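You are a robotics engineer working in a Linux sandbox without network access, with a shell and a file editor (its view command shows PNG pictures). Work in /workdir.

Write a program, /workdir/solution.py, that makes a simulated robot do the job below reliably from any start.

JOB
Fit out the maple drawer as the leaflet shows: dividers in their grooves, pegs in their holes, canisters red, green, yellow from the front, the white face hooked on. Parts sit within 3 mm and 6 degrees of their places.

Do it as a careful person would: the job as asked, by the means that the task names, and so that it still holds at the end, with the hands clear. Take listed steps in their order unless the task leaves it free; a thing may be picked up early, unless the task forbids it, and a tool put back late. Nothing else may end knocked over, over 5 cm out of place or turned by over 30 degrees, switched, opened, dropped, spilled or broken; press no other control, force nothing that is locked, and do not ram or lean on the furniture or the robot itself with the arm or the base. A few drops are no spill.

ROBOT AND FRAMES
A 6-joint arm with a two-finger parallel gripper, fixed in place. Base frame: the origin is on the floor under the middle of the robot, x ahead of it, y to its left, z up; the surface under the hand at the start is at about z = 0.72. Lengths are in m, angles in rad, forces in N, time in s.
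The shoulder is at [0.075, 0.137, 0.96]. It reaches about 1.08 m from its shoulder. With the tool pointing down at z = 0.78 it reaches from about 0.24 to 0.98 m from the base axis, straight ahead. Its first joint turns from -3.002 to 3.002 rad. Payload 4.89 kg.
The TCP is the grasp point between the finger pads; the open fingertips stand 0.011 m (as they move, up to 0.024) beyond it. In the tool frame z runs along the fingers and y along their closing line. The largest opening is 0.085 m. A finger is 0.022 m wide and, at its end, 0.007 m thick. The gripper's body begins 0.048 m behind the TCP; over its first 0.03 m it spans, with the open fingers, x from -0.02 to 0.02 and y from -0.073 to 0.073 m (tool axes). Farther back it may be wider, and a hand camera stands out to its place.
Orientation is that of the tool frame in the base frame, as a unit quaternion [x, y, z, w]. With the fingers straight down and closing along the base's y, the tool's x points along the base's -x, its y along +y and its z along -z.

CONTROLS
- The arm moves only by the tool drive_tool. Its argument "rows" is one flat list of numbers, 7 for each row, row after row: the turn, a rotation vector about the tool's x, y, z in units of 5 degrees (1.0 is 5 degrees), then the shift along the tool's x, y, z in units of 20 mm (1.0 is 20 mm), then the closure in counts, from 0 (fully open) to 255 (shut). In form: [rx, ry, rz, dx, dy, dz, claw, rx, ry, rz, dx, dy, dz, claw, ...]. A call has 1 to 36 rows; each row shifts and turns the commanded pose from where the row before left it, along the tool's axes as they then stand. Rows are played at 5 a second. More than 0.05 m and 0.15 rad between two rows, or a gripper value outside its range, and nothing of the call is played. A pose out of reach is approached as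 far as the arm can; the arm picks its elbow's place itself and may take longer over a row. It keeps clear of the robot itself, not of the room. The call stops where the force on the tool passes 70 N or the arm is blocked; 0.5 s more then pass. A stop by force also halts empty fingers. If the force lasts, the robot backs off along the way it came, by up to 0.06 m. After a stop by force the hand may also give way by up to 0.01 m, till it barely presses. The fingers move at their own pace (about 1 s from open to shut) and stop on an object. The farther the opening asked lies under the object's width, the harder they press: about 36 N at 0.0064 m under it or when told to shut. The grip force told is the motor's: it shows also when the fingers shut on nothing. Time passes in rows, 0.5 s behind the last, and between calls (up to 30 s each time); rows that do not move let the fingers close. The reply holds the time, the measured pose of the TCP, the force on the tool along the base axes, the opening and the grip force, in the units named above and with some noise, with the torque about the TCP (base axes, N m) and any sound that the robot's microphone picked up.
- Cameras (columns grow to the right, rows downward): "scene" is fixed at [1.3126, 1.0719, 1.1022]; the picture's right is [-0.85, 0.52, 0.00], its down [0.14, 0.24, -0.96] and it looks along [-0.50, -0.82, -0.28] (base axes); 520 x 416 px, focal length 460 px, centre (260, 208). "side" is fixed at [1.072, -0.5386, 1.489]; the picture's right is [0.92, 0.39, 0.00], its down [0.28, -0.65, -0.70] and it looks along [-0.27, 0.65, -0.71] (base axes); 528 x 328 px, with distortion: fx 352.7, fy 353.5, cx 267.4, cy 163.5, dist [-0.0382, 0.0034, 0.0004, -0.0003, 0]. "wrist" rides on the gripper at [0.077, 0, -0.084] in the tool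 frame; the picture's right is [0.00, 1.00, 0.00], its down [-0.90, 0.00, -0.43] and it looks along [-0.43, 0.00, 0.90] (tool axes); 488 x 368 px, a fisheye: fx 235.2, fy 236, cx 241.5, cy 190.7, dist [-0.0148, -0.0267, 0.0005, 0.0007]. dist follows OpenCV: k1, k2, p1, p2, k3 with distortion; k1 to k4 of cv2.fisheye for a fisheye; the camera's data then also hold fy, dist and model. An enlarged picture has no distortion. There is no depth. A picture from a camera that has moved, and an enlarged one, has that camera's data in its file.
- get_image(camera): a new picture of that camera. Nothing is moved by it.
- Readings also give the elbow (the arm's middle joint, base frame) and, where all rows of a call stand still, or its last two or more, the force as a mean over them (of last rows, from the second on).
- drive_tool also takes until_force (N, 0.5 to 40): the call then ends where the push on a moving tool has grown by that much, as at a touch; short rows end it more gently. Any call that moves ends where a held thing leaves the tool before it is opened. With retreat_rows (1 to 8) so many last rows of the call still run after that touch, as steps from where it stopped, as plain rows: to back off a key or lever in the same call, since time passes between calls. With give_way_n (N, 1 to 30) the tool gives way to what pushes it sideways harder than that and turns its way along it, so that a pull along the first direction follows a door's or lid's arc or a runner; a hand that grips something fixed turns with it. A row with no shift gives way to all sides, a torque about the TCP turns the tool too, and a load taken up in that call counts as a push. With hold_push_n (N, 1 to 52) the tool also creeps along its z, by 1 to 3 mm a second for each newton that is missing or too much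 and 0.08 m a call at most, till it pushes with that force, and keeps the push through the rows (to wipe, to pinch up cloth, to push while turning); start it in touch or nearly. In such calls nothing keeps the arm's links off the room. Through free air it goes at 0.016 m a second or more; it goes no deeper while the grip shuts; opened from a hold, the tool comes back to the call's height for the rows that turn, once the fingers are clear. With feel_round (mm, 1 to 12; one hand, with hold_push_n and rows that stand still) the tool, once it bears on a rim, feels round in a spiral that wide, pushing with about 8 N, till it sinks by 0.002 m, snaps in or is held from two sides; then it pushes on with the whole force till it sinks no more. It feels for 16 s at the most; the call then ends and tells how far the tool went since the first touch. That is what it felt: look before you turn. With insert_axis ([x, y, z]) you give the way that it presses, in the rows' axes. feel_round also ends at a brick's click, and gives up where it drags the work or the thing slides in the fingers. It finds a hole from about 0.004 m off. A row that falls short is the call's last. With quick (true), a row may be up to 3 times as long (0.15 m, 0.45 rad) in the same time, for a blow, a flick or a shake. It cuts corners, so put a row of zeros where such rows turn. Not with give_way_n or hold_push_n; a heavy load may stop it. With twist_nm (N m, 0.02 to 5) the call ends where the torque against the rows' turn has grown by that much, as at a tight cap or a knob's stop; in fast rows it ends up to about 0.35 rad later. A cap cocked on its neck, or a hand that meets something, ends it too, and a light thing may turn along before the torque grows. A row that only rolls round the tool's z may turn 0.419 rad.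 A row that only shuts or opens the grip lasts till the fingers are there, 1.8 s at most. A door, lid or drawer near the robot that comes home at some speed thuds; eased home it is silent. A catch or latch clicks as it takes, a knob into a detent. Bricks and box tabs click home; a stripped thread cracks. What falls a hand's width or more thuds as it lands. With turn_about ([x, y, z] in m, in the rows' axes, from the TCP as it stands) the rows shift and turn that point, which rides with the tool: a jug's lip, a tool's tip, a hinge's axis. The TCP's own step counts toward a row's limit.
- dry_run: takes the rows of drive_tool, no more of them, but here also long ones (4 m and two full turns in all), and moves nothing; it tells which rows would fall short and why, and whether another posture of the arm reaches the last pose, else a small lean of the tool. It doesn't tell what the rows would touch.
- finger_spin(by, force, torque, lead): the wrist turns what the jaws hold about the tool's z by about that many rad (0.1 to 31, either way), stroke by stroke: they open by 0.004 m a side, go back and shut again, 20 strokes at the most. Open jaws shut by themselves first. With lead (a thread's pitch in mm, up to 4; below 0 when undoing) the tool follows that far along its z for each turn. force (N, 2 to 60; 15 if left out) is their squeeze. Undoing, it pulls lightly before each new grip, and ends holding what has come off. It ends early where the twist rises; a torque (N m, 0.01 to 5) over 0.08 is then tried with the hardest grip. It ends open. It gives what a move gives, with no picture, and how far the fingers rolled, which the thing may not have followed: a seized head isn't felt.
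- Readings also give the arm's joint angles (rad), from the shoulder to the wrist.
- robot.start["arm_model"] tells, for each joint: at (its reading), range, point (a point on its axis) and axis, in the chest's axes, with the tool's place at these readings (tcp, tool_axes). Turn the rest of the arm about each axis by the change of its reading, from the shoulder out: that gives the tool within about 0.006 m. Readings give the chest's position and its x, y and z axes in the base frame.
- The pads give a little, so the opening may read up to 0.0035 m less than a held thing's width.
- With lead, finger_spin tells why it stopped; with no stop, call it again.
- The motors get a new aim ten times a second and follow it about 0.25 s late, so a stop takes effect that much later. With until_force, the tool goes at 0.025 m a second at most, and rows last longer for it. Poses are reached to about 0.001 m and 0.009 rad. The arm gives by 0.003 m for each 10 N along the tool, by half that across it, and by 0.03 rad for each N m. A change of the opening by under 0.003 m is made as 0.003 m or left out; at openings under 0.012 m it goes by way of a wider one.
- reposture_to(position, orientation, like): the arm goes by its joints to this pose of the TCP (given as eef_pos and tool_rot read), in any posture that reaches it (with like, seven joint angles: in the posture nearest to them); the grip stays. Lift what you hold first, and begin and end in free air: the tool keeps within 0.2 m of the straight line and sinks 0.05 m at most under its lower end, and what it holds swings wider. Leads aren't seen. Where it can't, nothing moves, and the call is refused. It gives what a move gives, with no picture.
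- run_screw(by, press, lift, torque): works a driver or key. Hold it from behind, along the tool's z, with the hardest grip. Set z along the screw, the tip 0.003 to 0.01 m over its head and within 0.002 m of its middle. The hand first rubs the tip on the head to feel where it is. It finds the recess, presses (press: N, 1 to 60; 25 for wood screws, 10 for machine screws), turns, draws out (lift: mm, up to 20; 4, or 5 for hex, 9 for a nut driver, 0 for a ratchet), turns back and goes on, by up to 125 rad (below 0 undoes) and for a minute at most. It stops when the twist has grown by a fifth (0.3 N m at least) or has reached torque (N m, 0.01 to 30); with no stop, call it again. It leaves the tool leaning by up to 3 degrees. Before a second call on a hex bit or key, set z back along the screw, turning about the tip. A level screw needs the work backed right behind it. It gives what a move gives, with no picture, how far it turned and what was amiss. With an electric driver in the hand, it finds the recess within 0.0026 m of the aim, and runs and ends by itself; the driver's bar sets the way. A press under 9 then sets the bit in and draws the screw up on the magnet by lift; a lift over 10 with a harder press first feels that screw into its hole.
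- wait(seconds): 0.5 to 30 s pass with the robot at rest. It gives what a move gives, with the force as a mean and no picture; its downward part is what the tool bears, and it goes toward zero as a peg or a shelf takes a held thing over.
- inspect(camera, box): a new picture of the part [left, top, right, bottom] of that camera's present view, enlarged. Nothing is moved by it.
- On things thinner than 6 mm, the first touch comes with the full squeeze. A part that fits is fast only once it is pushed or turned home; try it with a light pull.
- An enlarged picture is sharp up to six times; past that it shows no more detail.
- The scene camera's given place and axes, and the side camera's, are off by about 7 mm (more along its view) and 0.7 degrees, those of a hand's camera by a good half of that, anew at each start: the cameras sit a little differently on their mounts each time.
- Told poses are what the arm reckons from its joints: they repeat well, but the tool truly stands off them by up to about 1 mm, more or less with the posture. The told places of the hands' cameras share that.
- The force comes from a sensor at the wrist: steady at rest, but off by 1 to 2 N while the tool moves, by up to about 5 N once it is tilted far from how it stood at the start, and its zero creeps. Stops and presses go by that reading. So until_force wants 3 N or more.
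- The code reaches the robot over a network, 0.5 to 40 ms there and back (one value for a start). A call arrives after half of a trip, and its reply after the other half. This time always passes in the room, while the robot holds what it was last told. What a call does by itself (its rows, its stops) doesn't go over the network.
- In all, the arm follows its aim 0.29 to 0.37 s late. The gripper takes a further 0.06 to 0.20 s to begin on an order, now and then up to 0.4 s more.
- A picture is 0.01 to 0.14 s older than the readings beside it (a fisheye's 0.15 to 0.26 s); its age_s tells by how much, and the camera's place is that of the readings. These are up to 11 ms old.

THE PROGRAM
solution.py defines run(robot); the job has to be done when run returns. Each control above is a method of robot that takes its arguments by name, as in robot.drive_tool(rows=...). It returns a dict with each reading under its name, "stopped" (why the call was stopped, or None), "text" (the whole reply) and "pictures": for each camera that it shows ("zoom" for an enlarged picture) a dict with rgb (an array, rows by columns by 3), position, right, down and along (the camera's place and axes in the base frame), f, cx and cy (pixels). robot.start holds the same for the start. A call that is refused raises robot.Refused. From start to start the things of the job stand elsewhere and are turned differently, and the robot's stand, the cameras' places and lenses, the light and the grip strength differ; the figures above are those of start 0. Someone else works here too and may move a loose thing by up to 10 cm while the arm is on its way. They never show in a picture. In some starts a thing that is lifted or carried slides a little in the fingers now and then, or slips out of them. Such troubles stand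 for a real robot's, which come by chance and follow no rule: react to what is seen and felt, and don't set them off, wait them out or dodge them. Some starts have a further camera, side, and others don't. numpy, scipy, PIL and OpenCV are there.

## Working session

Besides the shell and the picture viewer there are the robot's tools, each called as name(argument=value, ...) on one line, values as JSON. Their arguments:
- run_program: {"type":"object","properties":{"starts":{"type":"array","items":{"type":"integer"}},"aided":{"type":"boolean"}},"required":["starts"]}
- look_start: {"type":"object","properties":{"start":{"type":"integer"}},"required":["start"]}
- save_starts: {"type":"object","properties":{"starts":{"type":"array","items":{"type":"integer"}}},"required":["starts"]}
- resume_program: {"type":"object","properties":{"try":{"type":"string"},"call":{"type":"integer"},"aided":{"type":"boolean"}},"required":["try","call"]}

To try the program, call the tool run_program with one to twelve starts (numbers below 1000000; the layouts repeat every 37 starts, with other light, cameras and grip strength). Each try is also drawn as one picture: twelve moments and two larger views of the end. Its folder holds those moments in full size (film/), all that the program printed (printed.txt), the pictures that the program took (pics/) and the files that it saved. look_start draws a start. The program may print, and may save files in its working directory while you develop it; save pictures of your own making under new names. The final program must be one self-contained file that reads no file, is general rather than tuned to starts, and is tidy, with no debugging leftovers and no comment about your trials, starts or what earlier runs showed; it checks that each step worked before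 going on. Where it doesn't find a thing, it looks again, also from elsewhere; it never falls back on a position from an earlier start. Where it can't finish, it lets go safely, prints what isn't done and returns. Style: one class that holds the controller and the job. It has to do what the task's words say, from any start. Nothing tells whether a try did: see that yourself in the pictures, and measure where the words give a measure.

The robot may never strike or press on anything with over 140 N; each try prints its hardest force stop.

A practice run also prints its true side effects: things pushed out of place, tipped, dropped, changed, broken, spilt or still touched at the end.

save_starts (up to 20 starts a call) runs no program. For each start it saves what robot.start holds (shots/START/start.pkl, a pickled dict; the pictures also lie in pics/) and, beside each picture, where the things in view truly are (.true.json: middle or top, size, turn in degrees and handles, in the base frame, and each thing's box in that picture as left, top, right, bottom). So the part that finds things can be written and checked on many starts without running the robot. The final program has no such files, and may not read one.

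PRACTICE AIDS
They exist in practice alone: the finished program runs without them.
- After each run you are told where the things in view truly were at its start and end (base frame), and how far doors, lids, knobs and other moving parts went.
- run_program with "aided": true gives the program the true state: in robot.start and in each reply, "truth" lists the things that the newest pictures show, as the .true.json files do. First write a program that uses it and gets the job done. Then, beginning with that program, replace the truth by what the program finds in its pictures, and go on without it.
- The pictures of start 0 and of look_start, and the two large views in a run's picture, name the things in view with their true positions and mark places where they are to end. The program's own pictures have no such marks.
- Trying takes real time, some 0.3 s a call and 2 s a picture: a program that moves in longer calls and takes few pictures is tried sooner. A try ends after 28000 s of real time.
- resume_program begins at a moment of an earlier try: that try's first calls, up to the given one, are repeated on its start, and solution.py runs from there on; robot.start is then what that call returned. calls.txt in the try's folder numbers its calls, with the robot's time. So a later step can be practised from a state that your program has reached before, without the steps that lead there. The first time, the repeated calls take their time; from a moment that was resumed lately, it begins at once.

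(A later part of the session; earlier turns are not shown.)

```bash
cd /workdir && sed -n 1,420p src/b_class.py
```

```text
class DrawerFitter:
    """The robot's controller and the job."""

    LEAFLET_BOXES = ((((-2, -210, 0), (3, 210, 303)), frame(94, 0, 0, pitch=-30.4)),
                     (((-96, -170, 0), (60, 170, 4)), frame()),
                     (((-96, -115, 0), (-20, 115, 170)), frame()))
    DRAWER_BOXES = (((-112, -162, 0), (-100, 162, RIM)), ((100, -162, 0), (112, 162, RIM)),
                    ((-112, -162, 0), (112, -150, RIM)), ((-112, 150, 0), (112, 162, RIM)))
    RACK_BOX = ((-52, -96, 0), (52, 96, 20))
    BLOCK_BOX = ((-40, -78, 0), (40, 78, 16))
    REST_BOX = ((-120, -30, -6), (120, 36, 20))
    TABLE_BOX = ((-2000, -2000, -100), (2000, 2000, 0))

    def __init__(self, robot):
        self.robot = robot
        start = robot.start
        self.read(start)
        self.claw = 0.0
        chest = rigid(1000 * np.array(start["chest position"]), np.array(start["chest axes"]).T)
        arm = start["arm_model"]
        self.base = carried(chest, 1000 * np.array(arm["point"][0]))
        self.fisheye = start["pictures"]["wrist"]
        tool = rigid(self.tool[:3, 3], chest[:3, :3] @ np.array(arm["tool_axes"]).T)
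        self.mount = inv(tool) @ self.camera_pose(self.fisheye)
        self.aim, self.readings = tool, 1
        self.lens = np.eye(4)
        self.drawer = self.leaflet = self.leaflet_home = None
        self.drawer_model, self.leaflet_model = drawer_shape(), leaflet_shape()
        self.holders = {}
        self.held = self.grasp = None
        self.skews, self.ground = [], []
        self.list_parts()

    def list_parts(self):
        """The parts in the leaflet's order.

        A part's place is its pose in the drawer, its slot the one in its holder,
        and its ledge one in which it can stand on the drawer's rim.
        """
        def part(name, kind, model, size, place, slot=None, ledge=None):
            body = ((-size[0] / 2, -size[1] / 2, 0), (size[0] / 2, size[1] / 2, size[2]))
            return SimpleNamespace(name=name, kind=kind, model=model, size=size, body=body, place=place,
                                   slot=slot, ledge=ledge, pose=None, last_seen=None, done=False)

        def divider(name, length, notches, place, slot):
            ledge = frame(0, -156, RIM) if length > 200 else frame(-106, -85, RIM, 90)
            return part(name, "divider", divider_shape(length, notches), (length, 8, 45), place,
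                        frame(0, 80 - 40 * slot, 6), ledge)

        self.dividers = [
            divider("long notched divider", 207, SHORT_GROOVES, frame(0, LONG_GROOVES[0], FLOOR), 1),
            divider("first plain divider", 207, (), frame(0, LONG_GROOVES[1], FLOOR), 0),
            divider("second plain divider", 207, (), frame(0, LONG_GROOVES[2], FLOOR), 2),
            divider("back short divider", 122, (), frame(SHORT_GROOVES[0], -92.45, FLOOR, 90), 3),
            divider("front short divider", 122, (), frame(SHORT_GROOVES[1], -92.45, FLOOR, 90), 4)]
        slots = [frame(x, y, 5.2) for x, y in product((-24, 24), (55, 0, -55))]
        self.pegs = [part(f"peg {number}", "peg", peg_shape(), (16, 16, 66), frame(x, y, BOARD - 11), slot)
                     for number, ((x, y), slot) in enumerate(zip(HOLES[::-1], slots), 1)]
        self.canisters = [part(f"{colour} canister", "canister", canister_shape(colour), (64, 52, 68),
                               frame(x, sum(LONG_GROOVES[1:]) / 2, FLOOR))
                          for colour, x in CANISTER_PLACES.items()]
        self.face = part("white face", "face", face_shape(), (340, 18, 90), frame(121.3, 0, 2.5, -90),
                         ledge=frame(34, 0, RIM, -90))
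        self.parts = self.dividers + self.pegs + self.canisters + [self.face]

    # ---------------------------------------------------------------- moving

    def read(self, reply):
        self.tool = rigid(1000 * np.array(reply["eef_pos"]), Rotation.from_quat(reply["tool_rot"]).as_matrix())
        self.force = np.array(reply.get("mean force", reply["contact_force"]))
        self.torque = np.array(reply["torque"])
        self.opening = 1000 * reply["gripper_width"]
        self.stopped = reply["stopped"]

    def play(self, rows, **options):
        """Plays rows. Tells whether they ran to their end, and raises if the held thing is gone."""
        for first in range(0, len(rows), 36):
            flat = [float(value) for row in rows[first:first + 36] for value in row]
            self.read(self.robot.drive_tool(rows=flat, **options))
            if self.stopped:
                self.aim, self.readings = self.tool, 0
            if self.held and ("left the tool" in (self.stopped or "") or self.opening < 4):
                lost, self.held = self.held, None
                lost.pose, lost.last_seen = None, self.tool @ inv(self.grasp)
                raise RuntimeError(f"the {lost.name} slipped out of the fingers")
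            if self.stopped:
                return False
        return True

    def drive(self, poses, pace=42.0, still=0, **options):
        """Moves through the poses in straight lines, by at most pace mm a row."""
        rows = []
        for pose in poses:
            distance, angle = apart(self.aim, pose)
            for step in between(self.aim, pose, max(1, int(np.ceil(max(distance / pace, angle / 7.5))))):
                change, self.aim = inv(self.aim) @ step, step
                turn = Rotation.from_matrix(change[:3, :3]).as_rotvec(degrees=True)
                rows.append([*turn / 5, *change[:3, 3] / 20, self.claw])
        return self.play(rows + [[0] * 6 + [self.claw]] * still, **options)

    def glide(self, poses, pace=42.0):
        """Moves to a pose in free air, where the readings tell what pose the arm is aiming at."""
        if not self.drive(poses, pace, still=2):
            raise RuntimeError(f"the arm was stopped on its way ({self.stopped})")
        distance, angle = apart(self.aim, self.tool)
        self.readings = 1 if distance > 2 or angle > 1 else min(self.readings + 1, 5)
        self.aim = between(self.aim, self.tool, self.readings)[0]

    def press(self, force, rows, **options):
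        """Pushes along the fingers with that force."""
        finished = self.drive([], still=rows, hold_push_n=force, **options)
        if finished:
            self.aim = self.aim @ frame(z=(inv(self.aim) @ self.tool)[2, 3] + 0.45 * force)
        return finished

    def aim_fingers(self, opening):
        self.claw = float(np.clip((85.3 - opening) / 0.335, 0, 255))

    def set_fingers(self, opening):
        self.aim_fingers(opening)
        self.play([[0] * 6 + [self.claw]])

    def things(self, but=None):
        """What is known to stand on the table besides the leaflet, as (box, pose)."""
        found = [(part.body, part.pose) for part in self.parts
                 if part.pose is not None and part is not self.held and part is not but]
        if self.drawer is not None:
            found += [(box, self.drawer) for box in self.DRAWER_BOXES]
        return found + list(self.holders.values())

    def obstacles(self, but=None):
        return self.things(but) + self.leaflet_obstacles() + [(self.TABLE_BOX, frame(z=TABLE))]

    def leaflet_obstacles(self):
        if self.leaflet is None:
            return []
        return [(box, self.leaflet @ pose) for box, pose in self.LEAFLET_BOXES]

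    def hand(self, opening=None):
        """The hand and what it holds, as spheres in the tool frame."""
        if self.held:
            return np.r_[hand_beads(self.opening + 4), moved_beads(inv(self.grasp), box_beads(self.held.body))]
        aimed = 85.3 - 0.335 * self.claw
        return np.r_[hand_beads(aimed), hand_beads(self.opening)] if opening is None else hand_beads(opening)

    def room(self, tool, hand, obstacles):
        """How much room the hand and the arm have at a pose, in mm; far below zero out of reach."""
        arm = arm_beads(self.base, tool)
        if arm is None:
            return -1000.0
        return min(gap(arm, self.leaflet_obstacles()) - 8, gap(moved_beads(tool, hand), obstacles))

    def bearing(self, pose):
        return float(np.degrees(np.arctan2(*(pose[:3, 3] - self.base)[1::-1])))

    def within_reach(self, pose):
        """The pose, drawn toward the robot as far as the arm needs it."""
        inward = np.r_[self.base[:2] - pose[:2, 3], 0]
        for distance in range(0, 400, 10):
            nearer = shifted(pose, *distance * inward / np.linalg.norm(inward))
            arm = arm_beads(self.base, nearer)
            if arm is not None and gap(arm, self.leaflet_obstacles()) > 25:
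                return nearer
        return pose

    def route(self, start, goal):
        """Poses that lead from start to goal, clear of everything; None if none are found."""
        hand, obstacles = self.hand(), self.obstacles()
        needed = min(10.0, self.room(start, hand, obstacles) - 1, self.room(goal, hand, obstacles) - 1)

        def raised(pose, height):
            return self.within_reach(shifted(pose, z=max(height - pose[2, 3], 0)))

        def is_clear(poses):
            for one, other in zip([start] + poses, poses):
                distance, angle = apart(one, other)
                steps = between(one, other, int(max(distance / 12, angle / 4)) + 1)
                if any(self.room(step, hand, obstacles) < needed for step in steps):
                    return False
            return True

        def options():
            yield [goal]
            lowest = min(start[2, 3], goal[2, 3])
            for height in lowest + np.array([25, 55, 90, 130, 190, 280]):
                first, last = raised(start, height), raised(goal, height)
                yield from ([first, goal], [last, goal], [first, last, goal])
            hub = frame(*(start if self.drawer is None else self.drawer)[:2, 3]) @ DOWN
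            for height in (930, 1000, 1100):
                yield [raised(start, height), raised(hub, height), raised(goal, height), goal]

        if arm_beads(self.base, goal) is None:
            return None
        needed = max(needed, -5.0)
        return next(filter(is_clear, options()), None)

    def travel(self, goal):
        path = self.route(self.aim, goal)
        if path is None:
            raise RuntimeError("there is no clear way for the arm")
        self.glide(path)

    # --------------------------------------------------------------- looking

    @staticmethod
    def camera_pose(picture):
        axes = np.column_stack([picture["right"], picture["down"], picture["along"]])
        return rigid(1000 * np.array(picture["position"]), axes)

    def look(self, points):
        """An enlarged picture from the wrist that takes in these points."""
        eye = self.fisheye
        centre, size = np.array([eye["cx"], eye["cy"]]), np.array(eye["rgb"].shape[1::-1])
        angles = np.linspace(1e-6, 1.4, 300)
        radii = eye["f"] * angles * (1 + eye["dist"][0] * angles ** 2 + eye["dist"][1] * angles ** 4)

        def bent(flat, source, target):
            length = np.linalg.norm(flat, axis=1, keepdims=True) + 1e-9
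            return flat / length * np.interp(length, source, target)

        seen = carried(inv(self.tool @ self.mount @ self.lens), points)
        flat = np.clip(seen[:, :2] / np.maximum(seen[:, 2:], 10), -1.5, 1.5)
        low, high = flat.min(0), flat.max(0)
        wanted = bent(np.array(corners((low, high))), np.tan(angles), radii) + centre
        first, last = np.sort(wanted, 0)[1:3]
        for margin in range(0, 200, 3):
            box = np.array([np.clip(first - margin, 0, size - 24), np.clip(last + margin, 24, size)]).round()
            shown = bent(np.array(corners(box)) - centre, radii, np.tan(angles))
            middle, half = (shown.min(0) + shown.max(0)) / 2, np.ptp(shown, axis=0).max() / 2
            if (box[1] - box[0] >= 24).all() and (middle - half <= low).all() and (middle + half >= high).all():
                break
        picture = self.robot.inspect(camera="wrist", box=[int(side) for side in box.ravel()])["pictures"]["zoom"]
        told = self.camera_pose(picture)
        self.tool = told @ inv(self.mount)
        return SimpleNamespace(
            image=cv2.GaussianBlur(picture["rgb"].astype(np.float32), (0, 0), 0.6), focal=picture["f"],
            centre=np.array([picture["cx"], picture["cy"]]) - 0.5, told=told, camera=told @ self.lens,
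            tool=self.tool, opening=self.opening + (5 if self.held and self.held.kind != "peg" else 0))

    def look_round(self, pose, x, y, z):
        """A picture of a box that stands on this pose."""
        return self.look(carried(pose, corners(((-x, -y, 0), (x, y, z)))))

    def view_from(self, target, distance, yaw=0.0, tilt=0.0):
        """Takes the camera to that distance from a point, with the open fingers out of the way."""
        eye = self.mount[:3, 3] + distance * np.array([-np.sin(0.22), 0, np.cos(0.22)])
        turned = frame(yaw=yaw, pitch=-tilt) @ DOWN
        if not self.held:
            self.aim_fingers(85)
        self.travel(self.within_reach(shifted(turned, *(np.asarray(target) - carried(turned, eye)))))

    def blockers(self, seen):
        """What may hide parts of the thing that is looked at."""
        found = []
        for part in self.parts:
            if part is not seen and (part.done or part is self.held):
                boxes = [part.body, *part.model.boxes]
                found.append((np.array(boxes) + [[-1.5], [1.5]], self.pose_of(part)))
        return found if seen is None else found + [(self.drawer_model.boxes, self.drawer)]

    def pose_of(self, part):
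        return self.tool @ inv(self.grasp) if part is self.held else part.pose

    # ------------------------------------------------------------- the survey

    def survey(self):
        """Finds the drawer and the leaflet, and with the drawer, how the camera sits on the wrist."""
        self.drive([shifted(self.aim, z=max(0, TABLE + 460 - self.aim[2, 3]))])
        for x, y in ((640, 150), (640, -150), (560, 400), (480, 100)):
            self.travel(frame(x, y, TABLE + 540, pitch=12) @ DOWN)
            below = frame(x + 110, y, TABLE)
            view = self.look_round(below, 300, 330, 0)
            score, pose = scan(view, self.drawer_model, below, 240, 180)[0]
            found = fit([view], self.drawer_model, pose, (10, 10, 10, 0.5, 0.5, 2), reaches=(6, 4, 2, 1))
            if found.quality > 0.65:
                break
        else:
            raise RuntimeError("the drawer was not found")
        self.drawer = frame(*pose[:2, 3], TABLE, heading(found.pose))
        views = [self.look_round(self.drawer, 130, 180, RIM)]
        self.leaflet = self.drawer @ frame(-330, -10)
        overview = self.look_at_leaflet()
        self.find_leaflet(overview)
        middle, ahead = carried(self.drawer, (0, 0, RIM)), heading(self.drawer)
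        for distance, yaw, tilt in ((250, 80, -6), (230, 0, -14), (250, -80, -6)):
            self.view_from(middle, distance, ahead + yaw, tilt)
            views.append(self.look_round(self.drawer, 116, 166, RIM))
        self.calibrate(views)
        overview.camera = overview.told @ self.lens
        if not self.find_leaflet(overview):
            self.search_leaflet()
        self.leaflet_home = self.leaflet
        self.ground += [carried(self.leaflet, (-60, 0, 0)), self.drawer[:3, 3]]
        for part in (self.face, self.pegs[0], self.dividers[0]):
            self.locate(part)

    def calibrate(self, views):
        marks, seen = np.array(corners(((-100, -150, BOARD), (100, 150, RIM)))), []
        for view in views:
            pose = scan(view, self.drawer_model, self.drawer, 25, 3, count=1)[0][1]
            found = fit([view], self.drawer_model, pose, (8, 8, 8, 1, 1, 1), reaches=(8, 5, 3, 1.5, 0.7))
            if found.quality > 0.6:
                seen.append((view, carried(inv(view.camera) @ found.pose, marks)))
        if len(seen) < 3:
            raise RuntimeError("the drawer was not seen clearly")

        def misses(values):
            drawer = carried(self.drawer @ frame(*values[:2], yaw=values[2]), marks)
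            errors = [carried(view.told @ twist(values[3:]), points) - drawer for view, points in seen]
            return np.r_[np.ravel(errors), values[3:] / np.repeat([4, 0.007], 3)]

        values = least_squares(misses, np.zeros(9), x_scale=[1] * 6 + [0.002] * 3).x
        for view in views:
            view.camera = view.told @ twist(values[3:])
        found = fit([view for view, _ in seen], self.drawer_model, self.drawer @ frame(*values[:2], yaw=values[2]),
                    (3, 3, 0.3, 0.03, 0.03, 0.5), reaches=(2, 1, 0.5, 0.5), lens_spread=(2, 2, 2, 0.2, 0.2, 0.2))
        if found.quality < 0.6:
            raise RuntimeError("the views of the drawer don't agree")
        self.drawer, self.lens = found.pose, twist(values[3:]) @ found.lens

    def track_drawer(self):
        """Notes where the drawer shows from here: it is loose, and gives way to a push."""
        view = self.look(carried(self.tool, corners(((0, -115, 60), (150, 115, 60)))))
        found = fit([view], self.drawer_model, self.drawer, (2, 2, 0, 0, 0, 0.4), reaches=(3, 1.5, 0.7, 0.5),
                    blockers=self.blockers(None))
        if found.quality < 0.6:
            self.search_drawer()
            raise RuntimeError("the drawer was not where it had been")
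        self.note_drawer(found.pose)

    def search_drawer(self):
        def judge(view, found):
            fits = [fit([view], self.drawer_model, pose, (5, 5, 0, 0, 0, 2), reaches=(4, 2, 1, 0.5),
                        blockers=self.blockers(None)) for _, pose in found]
            best = max(fits, key=lambda item: item.quality)
            return best.pose if best.quality > 0.55 else None

        self.glide([self.within_reach(shifted(self.aim, z=60))])
        pose = self.search(self.drawer_model, self.drawer, 130, 45, judge)
        if pose is None:
            raise RuntimeError("the drawer was not found")
        self.note_drawer(pose)

    def note_drawer(self, pose):
        for part in self.parts:
            if part.done:
                part.pose = pose @ inv(self.drawer) @ part.pose
        self.drawer = pose

    def look_at_leaflet(self):
        outline = corners(((-150, -320, 0), (130, 320, 0))) + corners(((-110, -320, 265), (0, 320, 265)))
        return self.look(carried(self.leaflet, outline))

    def find_leaflet(self, view):
        """Tells whether the leaflet shows clearly in this picture, and notes its likeliest pose."""
        options, spread = [], (10, 10, 0.3, 0.05, 0.05, 3)
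        for _, pose in scan(view, self.leaflet_model, self.leaflet, 150, 25):
            pose = fit([view], self.leaflet_model, pose, spread, reaches=(8, 4)).pose
            pose = slide([view], self.leaflet_model, pose, 1, 90)
            options.append(fit([view], self.leaflet_model, pose, spread, reaches=(8, 4, 2)))
        best = max(options, key=lambda found: found.quality)
        if best.quality > 0.25:
            self.leaflet = levelled(best.pose)
        return best.quality > 0.5

    def search_leaflet(self):
        self.aim_fingers(85)
        for x, y in ((220, 0), (270, 70), (240, -70)):
            self.travel(self.within_reach(self.leaflet @ frame(x, y, 520, pitch=20) @ DOWN))
            if self.find_leaflet(self.look_at_leaflet()):
                return
        raise RuntimeError("the leaflet was not found")

    # ------------------------------------------------------ finding the parts

    def search(self, model, around, reach, turns, judge):
        """Looks for a thing near a pose, from one place after another, till judge accepts a find."""
        for distance, yaw, x, y in ((330, 0, 0, 0), (280, 50, 30, 60), (280, -50, -30, -60), (420, 0, -80, 0)):
            self.view_from(carried(around, (x, y, 60)), distance, self.bearing(around) + yaw)
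            view = self.look_round(around, reach + 60, reach + 60, 0)
            found = judge(view, scan(view, model, around, reach, turns))
            if found is not None:
                return found
        return None

    def find_in_holder(self, part):
        """Finds the rack or the block by the parts that still stand in it."""
        parts = [other for other in self.parts if other.kind == part.kind and other.slot is not None]
        box = self.RACK_BOX if part.kind == "divider" else self.BLOCK_BOX
        (x0, y0, _), (x1, y1, top) = box
        edges = rectangle(x0, x1, y0, y1, top) if part.kind == "peg" else []
        model = joined([(other.model, other.slot) for other in parts], *edges)
        known = self.holders.get(part.kind)
        around = known[1] if known else self.drawer @ frame(40 if part.kind == "divider" else -150, -350)
        pose = self.search(model, around, 130, 90, lambda _, found: found[0][1] if found[0][0] > 0.25 else None)
        if pose is None:
            raise RuntimeError(f"the {part.name} was not found")
        self.holders[part.kind] = box, pose
        self.ground += list(carried(pose, corners(box)))
        for other in parts:
            other.pose = pose @ other.slot

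    def measure(self, view, part, pose, spread=(5, 5, 0.2, 0.05, 0.05, 4)):
        """Fits a part that stands about at that pose."""
        blockers = self.blockers(part)
        if part.kind in ("divider", "face"):
            pose = fit([view], part.model, pose, spread, reaches=(3, 1.5), blockers=blockers).pose
            pose = slide([view], part.model, pose, 0, 20, blockers)
        return fit([view], part.model, pose, spread, reaches=(3, 2, 1, 0.5), blockers=blockers)

    def find_loose(self, part):
        """Finds a canister or the face, and notes where the others of them stand."""
        def best_in(view, thing, found):
            if found[0][0] < 0.2:
                return None
            fits = [(score, self.measure(view, thing, pose)) for score, pose in found]
            score, best = max(fits, key=lambda item: item[0] * item[1].quality)
            return best.pose if best.quality > 0.45 else None
```

```bash
cd /workdir && sed -n 420,900p src/b_class.py
```

```text
            return best.pose if best.quality > 0.45 else None

        def stand(thing):
            return shifted(around, z=6 if thing is self.face else 0)

        def judge(view, found):
            for other in self.canisters + [self.face]:
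                if other is not part and not other.done:
                    pose = best_in(view, other, scan(view, other.model, stand(other), 230, 90))
                    if pose is not None:
                        self.note(other, pose)
            if found[0][0] < 0.2:
                return None
            near = self.look_round(found[0][1], part.size[0] / 2 + 25, part.size[1] / 2 + 35, part.size[2])
            return best_in(near, part, scan(near, part.model, found[0][1], 25, 180 if part is self.face else 90))

        around = self.drawer @ frame(-40, 330)
        pose = self.search(part.model, stand(part), 230, 90, judge)
        if pose is None:
            raise RuntimeError(f"the {part.name} was not found")
        self.note(part, pose)

    def note(self, part, pose):
        part.pose = levelled(pose)
        self.ground.append(pose[:3, 3])
        if part is self.face:
            self.holders["face"] = self.REST_BOX, part.pose

    def locate(self, part):
        if part.last_seen is not None:
            for yaw, tilt in ((0, -28), (70, 8), (0, 8), (-70, 8)):
                self.view_from((*part.last_seen[:2, 3], TABLE + 30), 300, self.bearing(part.last_seen) + yaw, tilt)
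                self.look_round(frame(*part.last_seen[:2, 3], TABLE), 170, 170, 60)
            raise ValueError("lost")
        if part.slot is not None:
            self.find_in_holder(part)
        else:
            self.find_loose(part)

    # ------------------------------------------------------- taking them up

    def grips(self, part):
        """Ways to hold a part for putting it in: (cost, tool pose in its frame, opening)."""
        top = part.size[2]
        if part.kind == "divider":
            offsets = (0, -14) if len(part.model.creases) > 2 else (0, -15, -30) if part.size[0] > 200 else (-22,)
            return [(tilt + (2 * rise - x) / 8,
                     grip_at(x - 12 * np.sin(np.radians(tilt)), top - 4 + rise + tilt / 4, tilt), 20)
                    for x, tilt, rise in product(offsets, (0, 5, 10, 15), (0, 5, 10, 14, 17))]
        if part.kind == "peg":
            return [(abs(yaw) / 30, grip_at(0, top - 3, 0, yaw - heading(part.pose)), 32)
                    for yaw in (0, 30, -30, 60, -60)]
        if part.kind == "face":
            return [(tilt, grip_at(-12 * np.sin(np.radians(tilt)), top + tilt / 5, tilt), 40) for tilt in (0, 5, 10)]
        return [(abs(tilt) + abs((heading(part.pose) + yaw + 180) % 360 - 180) / 30,
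                 grip_at(-12 * np.sin(np.radians(tilt)), top + 0.5 + abs(tilt) / 5, tilt, yaw), 72)
                for yaw in (0, 180) for tilt in (0, 10, -10, 20, -20, 30, -30)]

    def pinches(self, part):
        """Ways to get hold of a canister that stands too far off to be gripped for putting it in."""
        away = self.bearing(part.pose) - heading(part.pose)
        return [(tilt / 3 + abs(askew) + inset + turn / 9,
                 grip_at(-inset, part.size[2] - 9, tilt, side + askew) @ frame(yaw=turn), 85)
                for side, askew in product((0, 90, 180, 270), (0, 12, -12, 24, -24))
                if np.cos(np.radians(side + askew - away)) > 0.5
                for tilt, inset, turn in product((15, 25, 35, 43, 50), (0, 8, 15), (0, 180))]

    def hover_over(self, part, grip):
        """From where the fingers go down to a grip."""
        return shifted(part.pose @ grip @ frame(z=-30), z=16)

    def choose(self, part, grips, goal):
        """The cheapest of the grips that leaves room where the part is taken, and for which there is a goal."""
        obstacles, best = self.obstacles(but=part), None
        for cost, grip, opening in sorted(grips(part), key=lambda option: option[0]):
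            if best and cost > best[0]:
                break
            hand, tool = hand_beads(opening), part.pose @ grip
            poses = [tool, shifted(tool, z=16), self.hover_over(part, grip)]
            if any(self.room(pose, hand, obstacles) < 2 for pose in poses):
                continue
            cost += max(0, 35 - gap(arm_beads(self.base, tool), self.leaflet_obstacles())) / 2
            if (best is None or cost < best[0]) and goal(part, grip) is not None:
                best = cost, grip, opening
        return best and best[1:]

    def check_place(self, part):
        """Looks at a part from close by. Tells how far off it was thought to be, or None if it isn't there."""
        view = self.look_round(part.pose, part.size[0] / 2 + 14, part.size[1] / 2 + 14, part.size[2])
        guess = scan(view, part.model, part.pose, 12, 0 if part.kind == "peg" else 6, count=1)[0][1]
        found = max((self.measure(view, part, pose) for pose in (guess, part.pose)), key=lambda item: item.quality)
        if found.quality < 0.5:
            part.pose = None
            return None
        before = part.pose
        part.pose = frame(*found.pose[:3, 3], heading(before if part.kind == "peg" else found.pose))
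        distance, angle = apart(before, part.pose)
        return max(distance, 1.5 * angle)

    def take(self, part, grips, goal):
        """Looks at a part from just above it and takes it. Tells whether it was where it was thought."""
        for _ in range(3):
            choice = self.choose(part, grips, goal)
            if choice is None:
                raise RuntimeError(f"there is no room to grip the {part.name}")
            grip, opening = choice
            self.aim_fingers(opening)
            self.travel(self.hover_over(part, grip))
            offset = self.check_place(part)
            if offset is None:
                return False
            if offset < 6:
                break
        grip = grip @ frame(y=-np.median(self.skews or [0]))
        above = self.hover_over(part, grip)
        self.drive([above] + between(above, part.pose @ grip, 3)[:1])
        reached = self.drive([part.pose @ grip], pace=5, until_force=5)
        felt = (inv(part.pose) @ self.tool)[:3, 3] - grip[:3, 3]
        felt -= (felt @ grip[:3, 1]) * grip[:3, 1]
        grasp = frame(yaw=45 - (heading(grip @ DOWN) + 45) % 90) @ shifted(grip, *felt)
        if reached:
            self.set_fingers(0)
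        if not reached or abs(self.opening + 1 - abs(grasp[:3, 1]) @ part.size) > 2.5:
            self.set_fingers(opening)
            self.drive([above])
            part.pose = None
            return False
        self.held, self.grasp, part.slot = part, grasp, None
        lift = 20 if part.kind == "canister" else 35
        self.glide([shifted(self.aim, z=16), self.within_reach(shifted(self.aim, z=lift))], pace=22)
        return True

    # ------------------------------------------------- what is out of reach

    def bare_spots(self, part, here, grip):
        """Poses on the table, the nearest first, in which a part that is held so can be left."""
        obstacles, hand = self.obstacles(but=part), hand_beads(85)
        around = self.things(but=part) + self.leaflet_obstacles()
        (x0, y0, _), (x1, y1, _) = np.min(self.ground, 0), np.max(self.ground, 0)
        points = np.array(lattice((x0, x1, 24), (y0, y1, 48), (TABLE + 10, TABLE + 10, 1)))
        radii = np.hypot(*(points - self.base)[:, :2].T)
        points = points[(radii > 430) & (radii < 885) & (clearances(points, around) > 45)]
        body = box_beads(np.add(part.body, ((-20, -28, 0), (20, 28, 0))))
        for x, y, _ in sorted(points, key=lambda point: np.hypot(*(point - here[:3, 3])[:2])):
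            swing = self.bearing(frame(x, y)) - self.bearing(here)
            for turn in (0, swing):
                spot = frame(x, y, TABLE, heading(here) + turn)
                ends = [spot @ grip, shifted(spot @ grip @ frame(z=-35), z=16)]
                upright = [spot @ grip_at(0, part.size[2], yaw=yaw) for yaw in (0, 180)]
                if (gap(moved_beads(spot, body), around) > 0
                        and all(self.room(tool, hand, obstacles) > 6 for tool in ends)
                        and any(self.room(tool, hand, obstacles) > 10 for tool in upright)):
                    yield spot

    def free_spot(self, part, grip):
        return next(self.bare_spots(part, part.pose, grip), None)

    def set_down(self, part):
        """Stands the held part on the table, or else back where it was taken."""
        for spot in [*islice(self.bare_spots(part, self.pose_of(part), self.grasp), 0, 60, 3), part.pose]:
            path = self.route(self.aim, shifted(spot @ self.grasp, z=20))
            if path:
                self.glide(path)
                self.drive([shifted(spot @ self.grasp, z=-3)], pace=3, until_force=4)
                self.let_go(part, spot, shifted(self.aim @ frame(z=-35), z=16), opening=85)
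                return
        raise RuntimeError(f"there is no place to leave the {part.name}")

    def bring_nearer(self, part):
        """Sets a canister nearer. The leaflet is moved aside first if the arm can't reach over it."""
        if self.choose(part, self.pinches, self.free_spot) is None:
            self.move_leaflet(self.leaflet_aside(part))
        elif self.take(part, self.pinches, self.free_spot):
            self.set_down(part)

    def leaflet_path(self, goal):
        """The leaflet's way to a place: back, along the table, and forward. None if something is in it."""
        back = min(self.leaflet[0, 3], goal[0, 3])
        path = [shifted(pose, x=back - pose[0, 3]) for pose in (self.leaflet, goal)] + [goal]
        stand, things = box_beads(((-96, -210, 0), (98, 210, 6))), self.things()
        needed = min(14.0, gap(moved_beads(self.leaflet, stand), things) - 2,
                     gap(moved_beads(self.leaflet_home, stand), things) - 2)
        steps = [step for one, other in zip([self.leaflet] + path, path) for step in between(one, other, 8)]
        return path if all(gap(moved_beads(step, stand), things) > needed for step in steps) else None

    def leaflet_aside(self, part):
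        """The nearest place for the leaflet that leaves the arm room to reach the part."""
        here = self.leaflet
        for along in range(160, 401, 40):
            goals = (shifted(self.leaflet_home, -back, -along) for back in range(0, 121, 10))
            goal = next((goal for goal in goals if self.leaflet_path(goal)), None)
            if goal is not None and goal[1, 3] < here[1, 3] - 25:
                self.leaflet = shifted(goal, y=40)
                choice, self.leaflet = self.choose(part, self.pinches, self.free_spot), here
                if choice is not None and self.leaflet_grip(self.leaflet_path(goal)) is not None:
                    return goal
        raise RuntimeError(f"the {part.name} is out of reach")

    def leaflet_grip(self, path):
        """A grip on the leaflet's top edge that the arm can follow along the path."""
        steps = [step for one, other in zip([self.leaflet] + path, path) for step in between(one, other, 6)]
        for lean, y, turn in product((0, 25, -25), (0, 60, 120, -60, 170), (90, -90)):
            grip = frame(-55, y, 263, pitch=-30.4) @ frame(z=-8, roll=lean) @ frame(yaw=turn) @ DOWN
            arms = [(arm_beads(self.base, step @ grip @ frame(z=-back)), step) for step in steps for back in (0, 60)]
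            if all(arm is not None and gap(arm, [(box, step @ pose) for box, pose in self.LEAFLET_BOXES]) > 25
                   for arm, step in arms):
                return grip
        return None

    def move_leaflet(self, goal):
        """Carries the leaflet to that place, just off the table."""
        for _ in range(5):
            self.search_leaflet()
            distance, angle = apart(self.leaflet, goal)
            if distance < 20 and angle < 6:
                return
            path = self.leaflet_path(goal)
            grip = path and self.leaflet_grip(path)
            if grip is None:
                break
            self.aim_fingers(50)
            self.travel(self.leaflet @ grip @ frame(z=-60))
            self.drive([self.leaflet @ grip @ frame(z=-42)])
            if self.drive([self.leaflet @ grip], pace=5, until_force=4):
                self.set_fingers(0)
                lifted = [shifted(pose, z=4) @ grip for pose in [self.leaflet] + path]
                self.drive(lifted + [goal @ grip], pace=14, still=1)
                self.leaflet = levelled(self.tool @ inv(grip))
            self.set_fingers(50)
            self.drive([self.aim @ frame(z=-60)], pace=20)
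        raise RuntimeError("the leaflet could not be moved")

    # ------------------------------------------------------- putting them in

    def stages(self, part):
        """Heights over its place at which a part has to pass something, highest first."""
        if part.kind == "divider":
            return (RIM - FLOOR,) if part.size[0] > 200 else (RIM - FLOOR, 45, 22.5)
        return {"peg": (11,), "canister": (RIM - FLOOR - 4, 42), "face": (19,)}[part.kind]

    def over_place(self, part, way, height, out=0.0):
        """A part's pose at a height over its place. way is a turn, and a lean about the front rim."""
        turn, lean = way
        hinge = frame(106, 0, RIM, pitch=-lean) @ frame(out - 106, 0, height - RIM)
        return self.drawer @ hinge @ part.place @ frame(yaw=turn)

    def release_height(self, part, grip):
        """How high over its place the face is let go, so that the fingers stay off the rim."""
        if part is not self.face:
            return 0.0
        tips = carried(part.place @ grip, [(x, 0, 24) for x in (-11, 11)])
        return max(RIM + 2 - tips[:, 2].min(), 0.0)

    def placing(self, part, grip):
        """The way in which a part that is held so can be put in, if there is one."""
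        turns = {"peg": [-heading(grip @ DOWN)], "canister": [0, 180]}.get(part.kind, [0])
        ways = [(turn, lean) for lean in (range(0, 13, 2) if part is self.face else (0,)) for turn in turns]
        ways.sort(key=lambda way: (way[1], (self.over_place(part, way, 0) @ grip)[0, 0]))
        obstacles, hand = self.obstacles(but=part), hand_beads(part.size[1] + 8)
        for way in ways:
            out = 11 * (part is self.face)
            places = ((self.release_height(part, grip), 0), (self.stages(part)[0] + 14, out),
                      (RIM - part.place[2, 3] + 16, out))
            if all(self.room(self.over_place(part, way, *place) @ grip, hand, obstacles) > 0 for place in places):
                return way
        return None

    def level(self, part):
        """Presses the held part on the rim, which sets it level and tells how deep it is held."""
        self.travel(self.drawer @ part.ledge @ self.grasp @ frame(z=-25))
        self.track_drawer()
        stand = self.drawer @ part.ledge
        self.drive([stand @ self.grasp @ frame(z=-18)])
        free = self.force
        self.press(13, 14)
        held, pads = self.pose_of(part), frame(*self.grasp[:3, 3])
        grasp = pads @ frame(pitch=-np.degrees(np.arcsin(held[2, 0]))) @ inv(pads) @ self.grasp
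        height = (self.tool @ inv(grasp))[2, 3] - stand[2, 3] + 0.5
        bore = self.force[2] - free[2] > 6 and -12 < height < 25
        if bore:
            self.grasp = shifted(grasp, z=height)
        slack = self.grasp[2, 3] - part.size[2]
        if bore and slack > 8:
            self.grip_deeper(part, slack)
            bore = False
        self.glide([shifted(self.aim, z=20)])
        return bore

    def grip_deeper(self, part, depth):
        """Takes a new hold of a part that stands on the rim, the fingers staying close round it."""
        self.aim, self.held = self.tool, None
        self.set_fingers(part.size[1] + 6)
        self.drive([shifted(self.aim, z=-depth)], pace=5)
        self.set_fingers(0)
        self.held, self.grasp = part, shifted(self.grasp, z=-depth)

    def sight(self, part):
        """Looks at the held part and at the drawer, to tell how they stand to each other."""
        length, width, top = part.size
        held = self.pose_of(part)
        if part.ledge is not None:
            end = max(-length / 2 - 10, -137)
            points = corners(((end, -18, top), (self.grasp[0, 3], 18, top))) + [(end, 0, 0)]
        else:
            points = corners(((-length / 2 - 14, -width / 2 - 14, -8), (length / 2, width / 2 + 14, top)))
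        view = self.look(carried(held, points))
        before = view.tool @ inv(self.grasp)
        if part.ledge is not None:
            spread, pads = (3, 0.5, 0.02, 0.01, 0.01, 0.02), before @ frame(*self.grasp[:3, 3])
            pose = fit([view], part.model, before, spread, reaches=(2, 1), pivot=pads).pose
            pose = slide([view], part.model, pose, 0, 9)
        else:
            spread, pads = (0.7, 0.3, 4, 0.03, 2, 0 if part.kind == "peg" else 0.05), view.tool
            pose = slide([view], part.model, before @ frame(z=-8), 2, 12)
        found = fit([view], part.model, pose, spread, reaches=(2, 1, 0.5, 0.5), pivot=pads)
        if found.quality > 0.3:
            self.grasp = inv(found.pose) @ view.tool
            if part.kind == "divider":
                self.skews.append(-self.grasp[1, 3])
        self.track_drawer()

    def pressed(self, free):
        """Whether the held part bears on something, against the readings in free air."""
        return self.force[2] - free[2] > 2.0

    def wiggle(self, pose, radius):
        """Circles outward round a pose and comes back to it."""
        angles = np.arange(1, 8 * int(np.ceil(radius / 0.7)) + 1) * np.pi / 4
        sizes = np.minimum(radius, 0.6 + radius * angles / angles[-1])
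        path = [shifted(pose, size * np.cos(angle), size * np.sin(angle)) for size, angle in zip(sizes, angles)]
        self.drive(path + [pose], still=3)

    def put_in(self, part):
        """Lowers the held part into its place and lets go."""
        out = 8.0 if part is self.face else 0.0
        hover = self.stages(part)[0] + {"divider": 6, "peg": 6, "canister": 9, "face": 12}[part.kind]
        clear = max(hover, RIM - part.place[2, 3] + 14 * (part.kind != "divider"))

        def tool_at(height, out=0.0):
            return self.over_place(part, way, height, out) @ self.grasp

        for attempt in range(5):
            if part.ledge is not None and not self.level(part):
                continue
            way = self.placing(part, self.grasp)
            if way is None:
                break
            # A divider's end shows best beyond the rim, against the table.
            aside = frame(-34 * (part.kind == "divider"))
            self.travel(self.over_place(part, way, clear, out) @ aside @ self.grasp)
            self.sight(part)
            self.glide([tool_at(hover, out)])
            if clear > hover + 20:
                self.sight(part)
            if out:
                self.drive([tool_at(hover - 3)], pace=3, still=3)
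            if self.pass_stages(part, tool_at, 1.4 + 0.5 * attempt):
                lowest = self.release_height(part, self.grasp)
                self.drive([tool_at(lowest - (0 if out else 3))], pace=5, still=2, until_force=14)
                if self.tool[2, 3] - tool_at(lowest)[2, 3] < min(self.stages(part)[-1] / 2.5, 10):
                    self.let_go(part, self.over_place(part, (way[0], 0), 0), tool_at(max(hover, 45)))
                    return
            self.glide([tool_at(hover), tool_at(clear + 10, out)], pace=12)
        self.set_down(part)
        raise RuntimeError(f"the {part.name} did not go in")

    def pass_stages(self, part, tool_at, radius):
        """Goes a little past each narrow place, and feels for the way where the part bears on an edge."""
        free = self.force
        for height in self.stages(part):
            self.drive([tool_at(height + 2.5), tool_at(height - 3)], pace=7, still=3)
            if self.pressed(free):
                self.wiggle(tool_at(height - 3), radius)
                self.drive([tool_at(height - 4.5)], still=3)
                if self.pressed(free):
                    return False
        return True

    def let_go(self, part, pose, above, opening=None):
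        self.held, part.pose = None, pose
        self.set_fingers(opening or self.opening + 9)
        self.glide([above], pace=30)

    def settle_face(self):
        """Feels how high the face hangs, and eases it to and fro till its hooks are down in their notches."""
        face = self.face
        for attempt in range(4):
            tips = grip_at(0, face.size[2] + 12)
            way = self.placing(face, tips)
            if way is None:
                break
            pose = self.over_place(face, (0, 0), 0)
            touch = rigid(carried(pose, (0, 0, face.size[2])), (self.over_place(face, way, 0) @ tips)[:3, :3])
            self.aim_fingers(0)
            self.glide([touch @ frame(z=-48)])
            self.press(8, 14)
            height = carried(self.tool, (0, 0, 24))[2] - touch[2, 3]
            self.glide([touch @ frame(z=-48)])
            if height < 2.5:
                return
            if attempt < 3:
                self.set_fingers(face.size[1] + 14)
                self.glide([touch @ frame(z=-12 - max(height - 6, 0))], pace=8)
                self.set_fingers(0)
                rest, reach = shifted(self.aim, z=-4), 2.5 + attempt
                sideways = [rest @ frame(x) for x in (0, reach, -reach, 0)]
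                self.drive(sideways + [shifted(rest, z=-3)], pace=1, still=2)
                self.set_fingers(face.size[1] + 14)
                self.glide([touch @ frame(z=-48)])
        raise RuntimeError("the face does not hang in its notches")

    # ------------------------------------------------------------- the job

    def shows_in_place(self, part):
        """Whether a picture from here shows the part where it was put."""
        view = self.look_round(part.pose, part.size[0] / 2 + 12, part.size[1] / 2 + 12, part.size[2])
        spread = (1.5, 1.5, 0.3, 0.05, 0.05, 0 if part.kind == "peg" else 1.5)
        found = fit([view], part.model, part.pose, spread, reaches=(3, 1.5, 0.7, 0.5), blockers=self.blockers(part))
        distance, angle = apart(found.pose, part.pose)
        return found.quality > 0.4 and distance < 3 and angle < 5

    def is_seated(self, part):
        if part is self.face:
            self.settle_face()
        if self.shows_in_place(part):
            return True
        for yaw in (60, -60, 0):
            self.view_from(carried(part.pose, (0, 0, part.size[2])), 220, heading(self.drawer) + yaw)
            self.track_drawer()
            if self.shows_in_place(part):
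                return True
        return False

    def work_on(self, part):
        """Takes the next step that a part needs."""
        if self.held:
            self.put_in(part)
            part.done = self.is_seated(part)
            if not part.done:
                part.pose, part.last_seen = None, part.pose
        elif part.pose is None:
            self.locate(part)
        elif part.kind == "canister" and self.choose(part, self.grips, self.placing) is None:
            self.bring_nearer(part)
        else:
            self.take(part, self.grips, self.placing)

    def fit_part(self, part):
        troubles = 0
        for _ in range(24):
            try:
                self.work_on(part)
            except RuntimeError as trouble:
                print(f"{part.name}: {trouble}")
                troubles += 1
            if part.done or troubles > 3:
                break
        return part.done

    def tidy_up(self):
        if self.held:
            self.set_down(self.held)
        if self.leaflet_home is not None and apart(self.leaflet, self.leaflet_home)[0] > 20:
            self.move_leaflet(self.leaflet_home)

    def run(self):
        try:
            self.survey()
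            for part in self.parts:
                if not part.done and not self.fit_part(part):
                    break
            self.tidy_up()
        except RuntimeError as trouble:
            print(trouble)
        self.drive([self.within_reach(shifted(self.aim, z=100))])
        missing = [part.name for part in self.parts if not part.done]
        print("Not done: " + ", ".join(missing) if missing else "The drawer is fitted out.")


def run(robot):
    DrawerFitter(robot).run()
```

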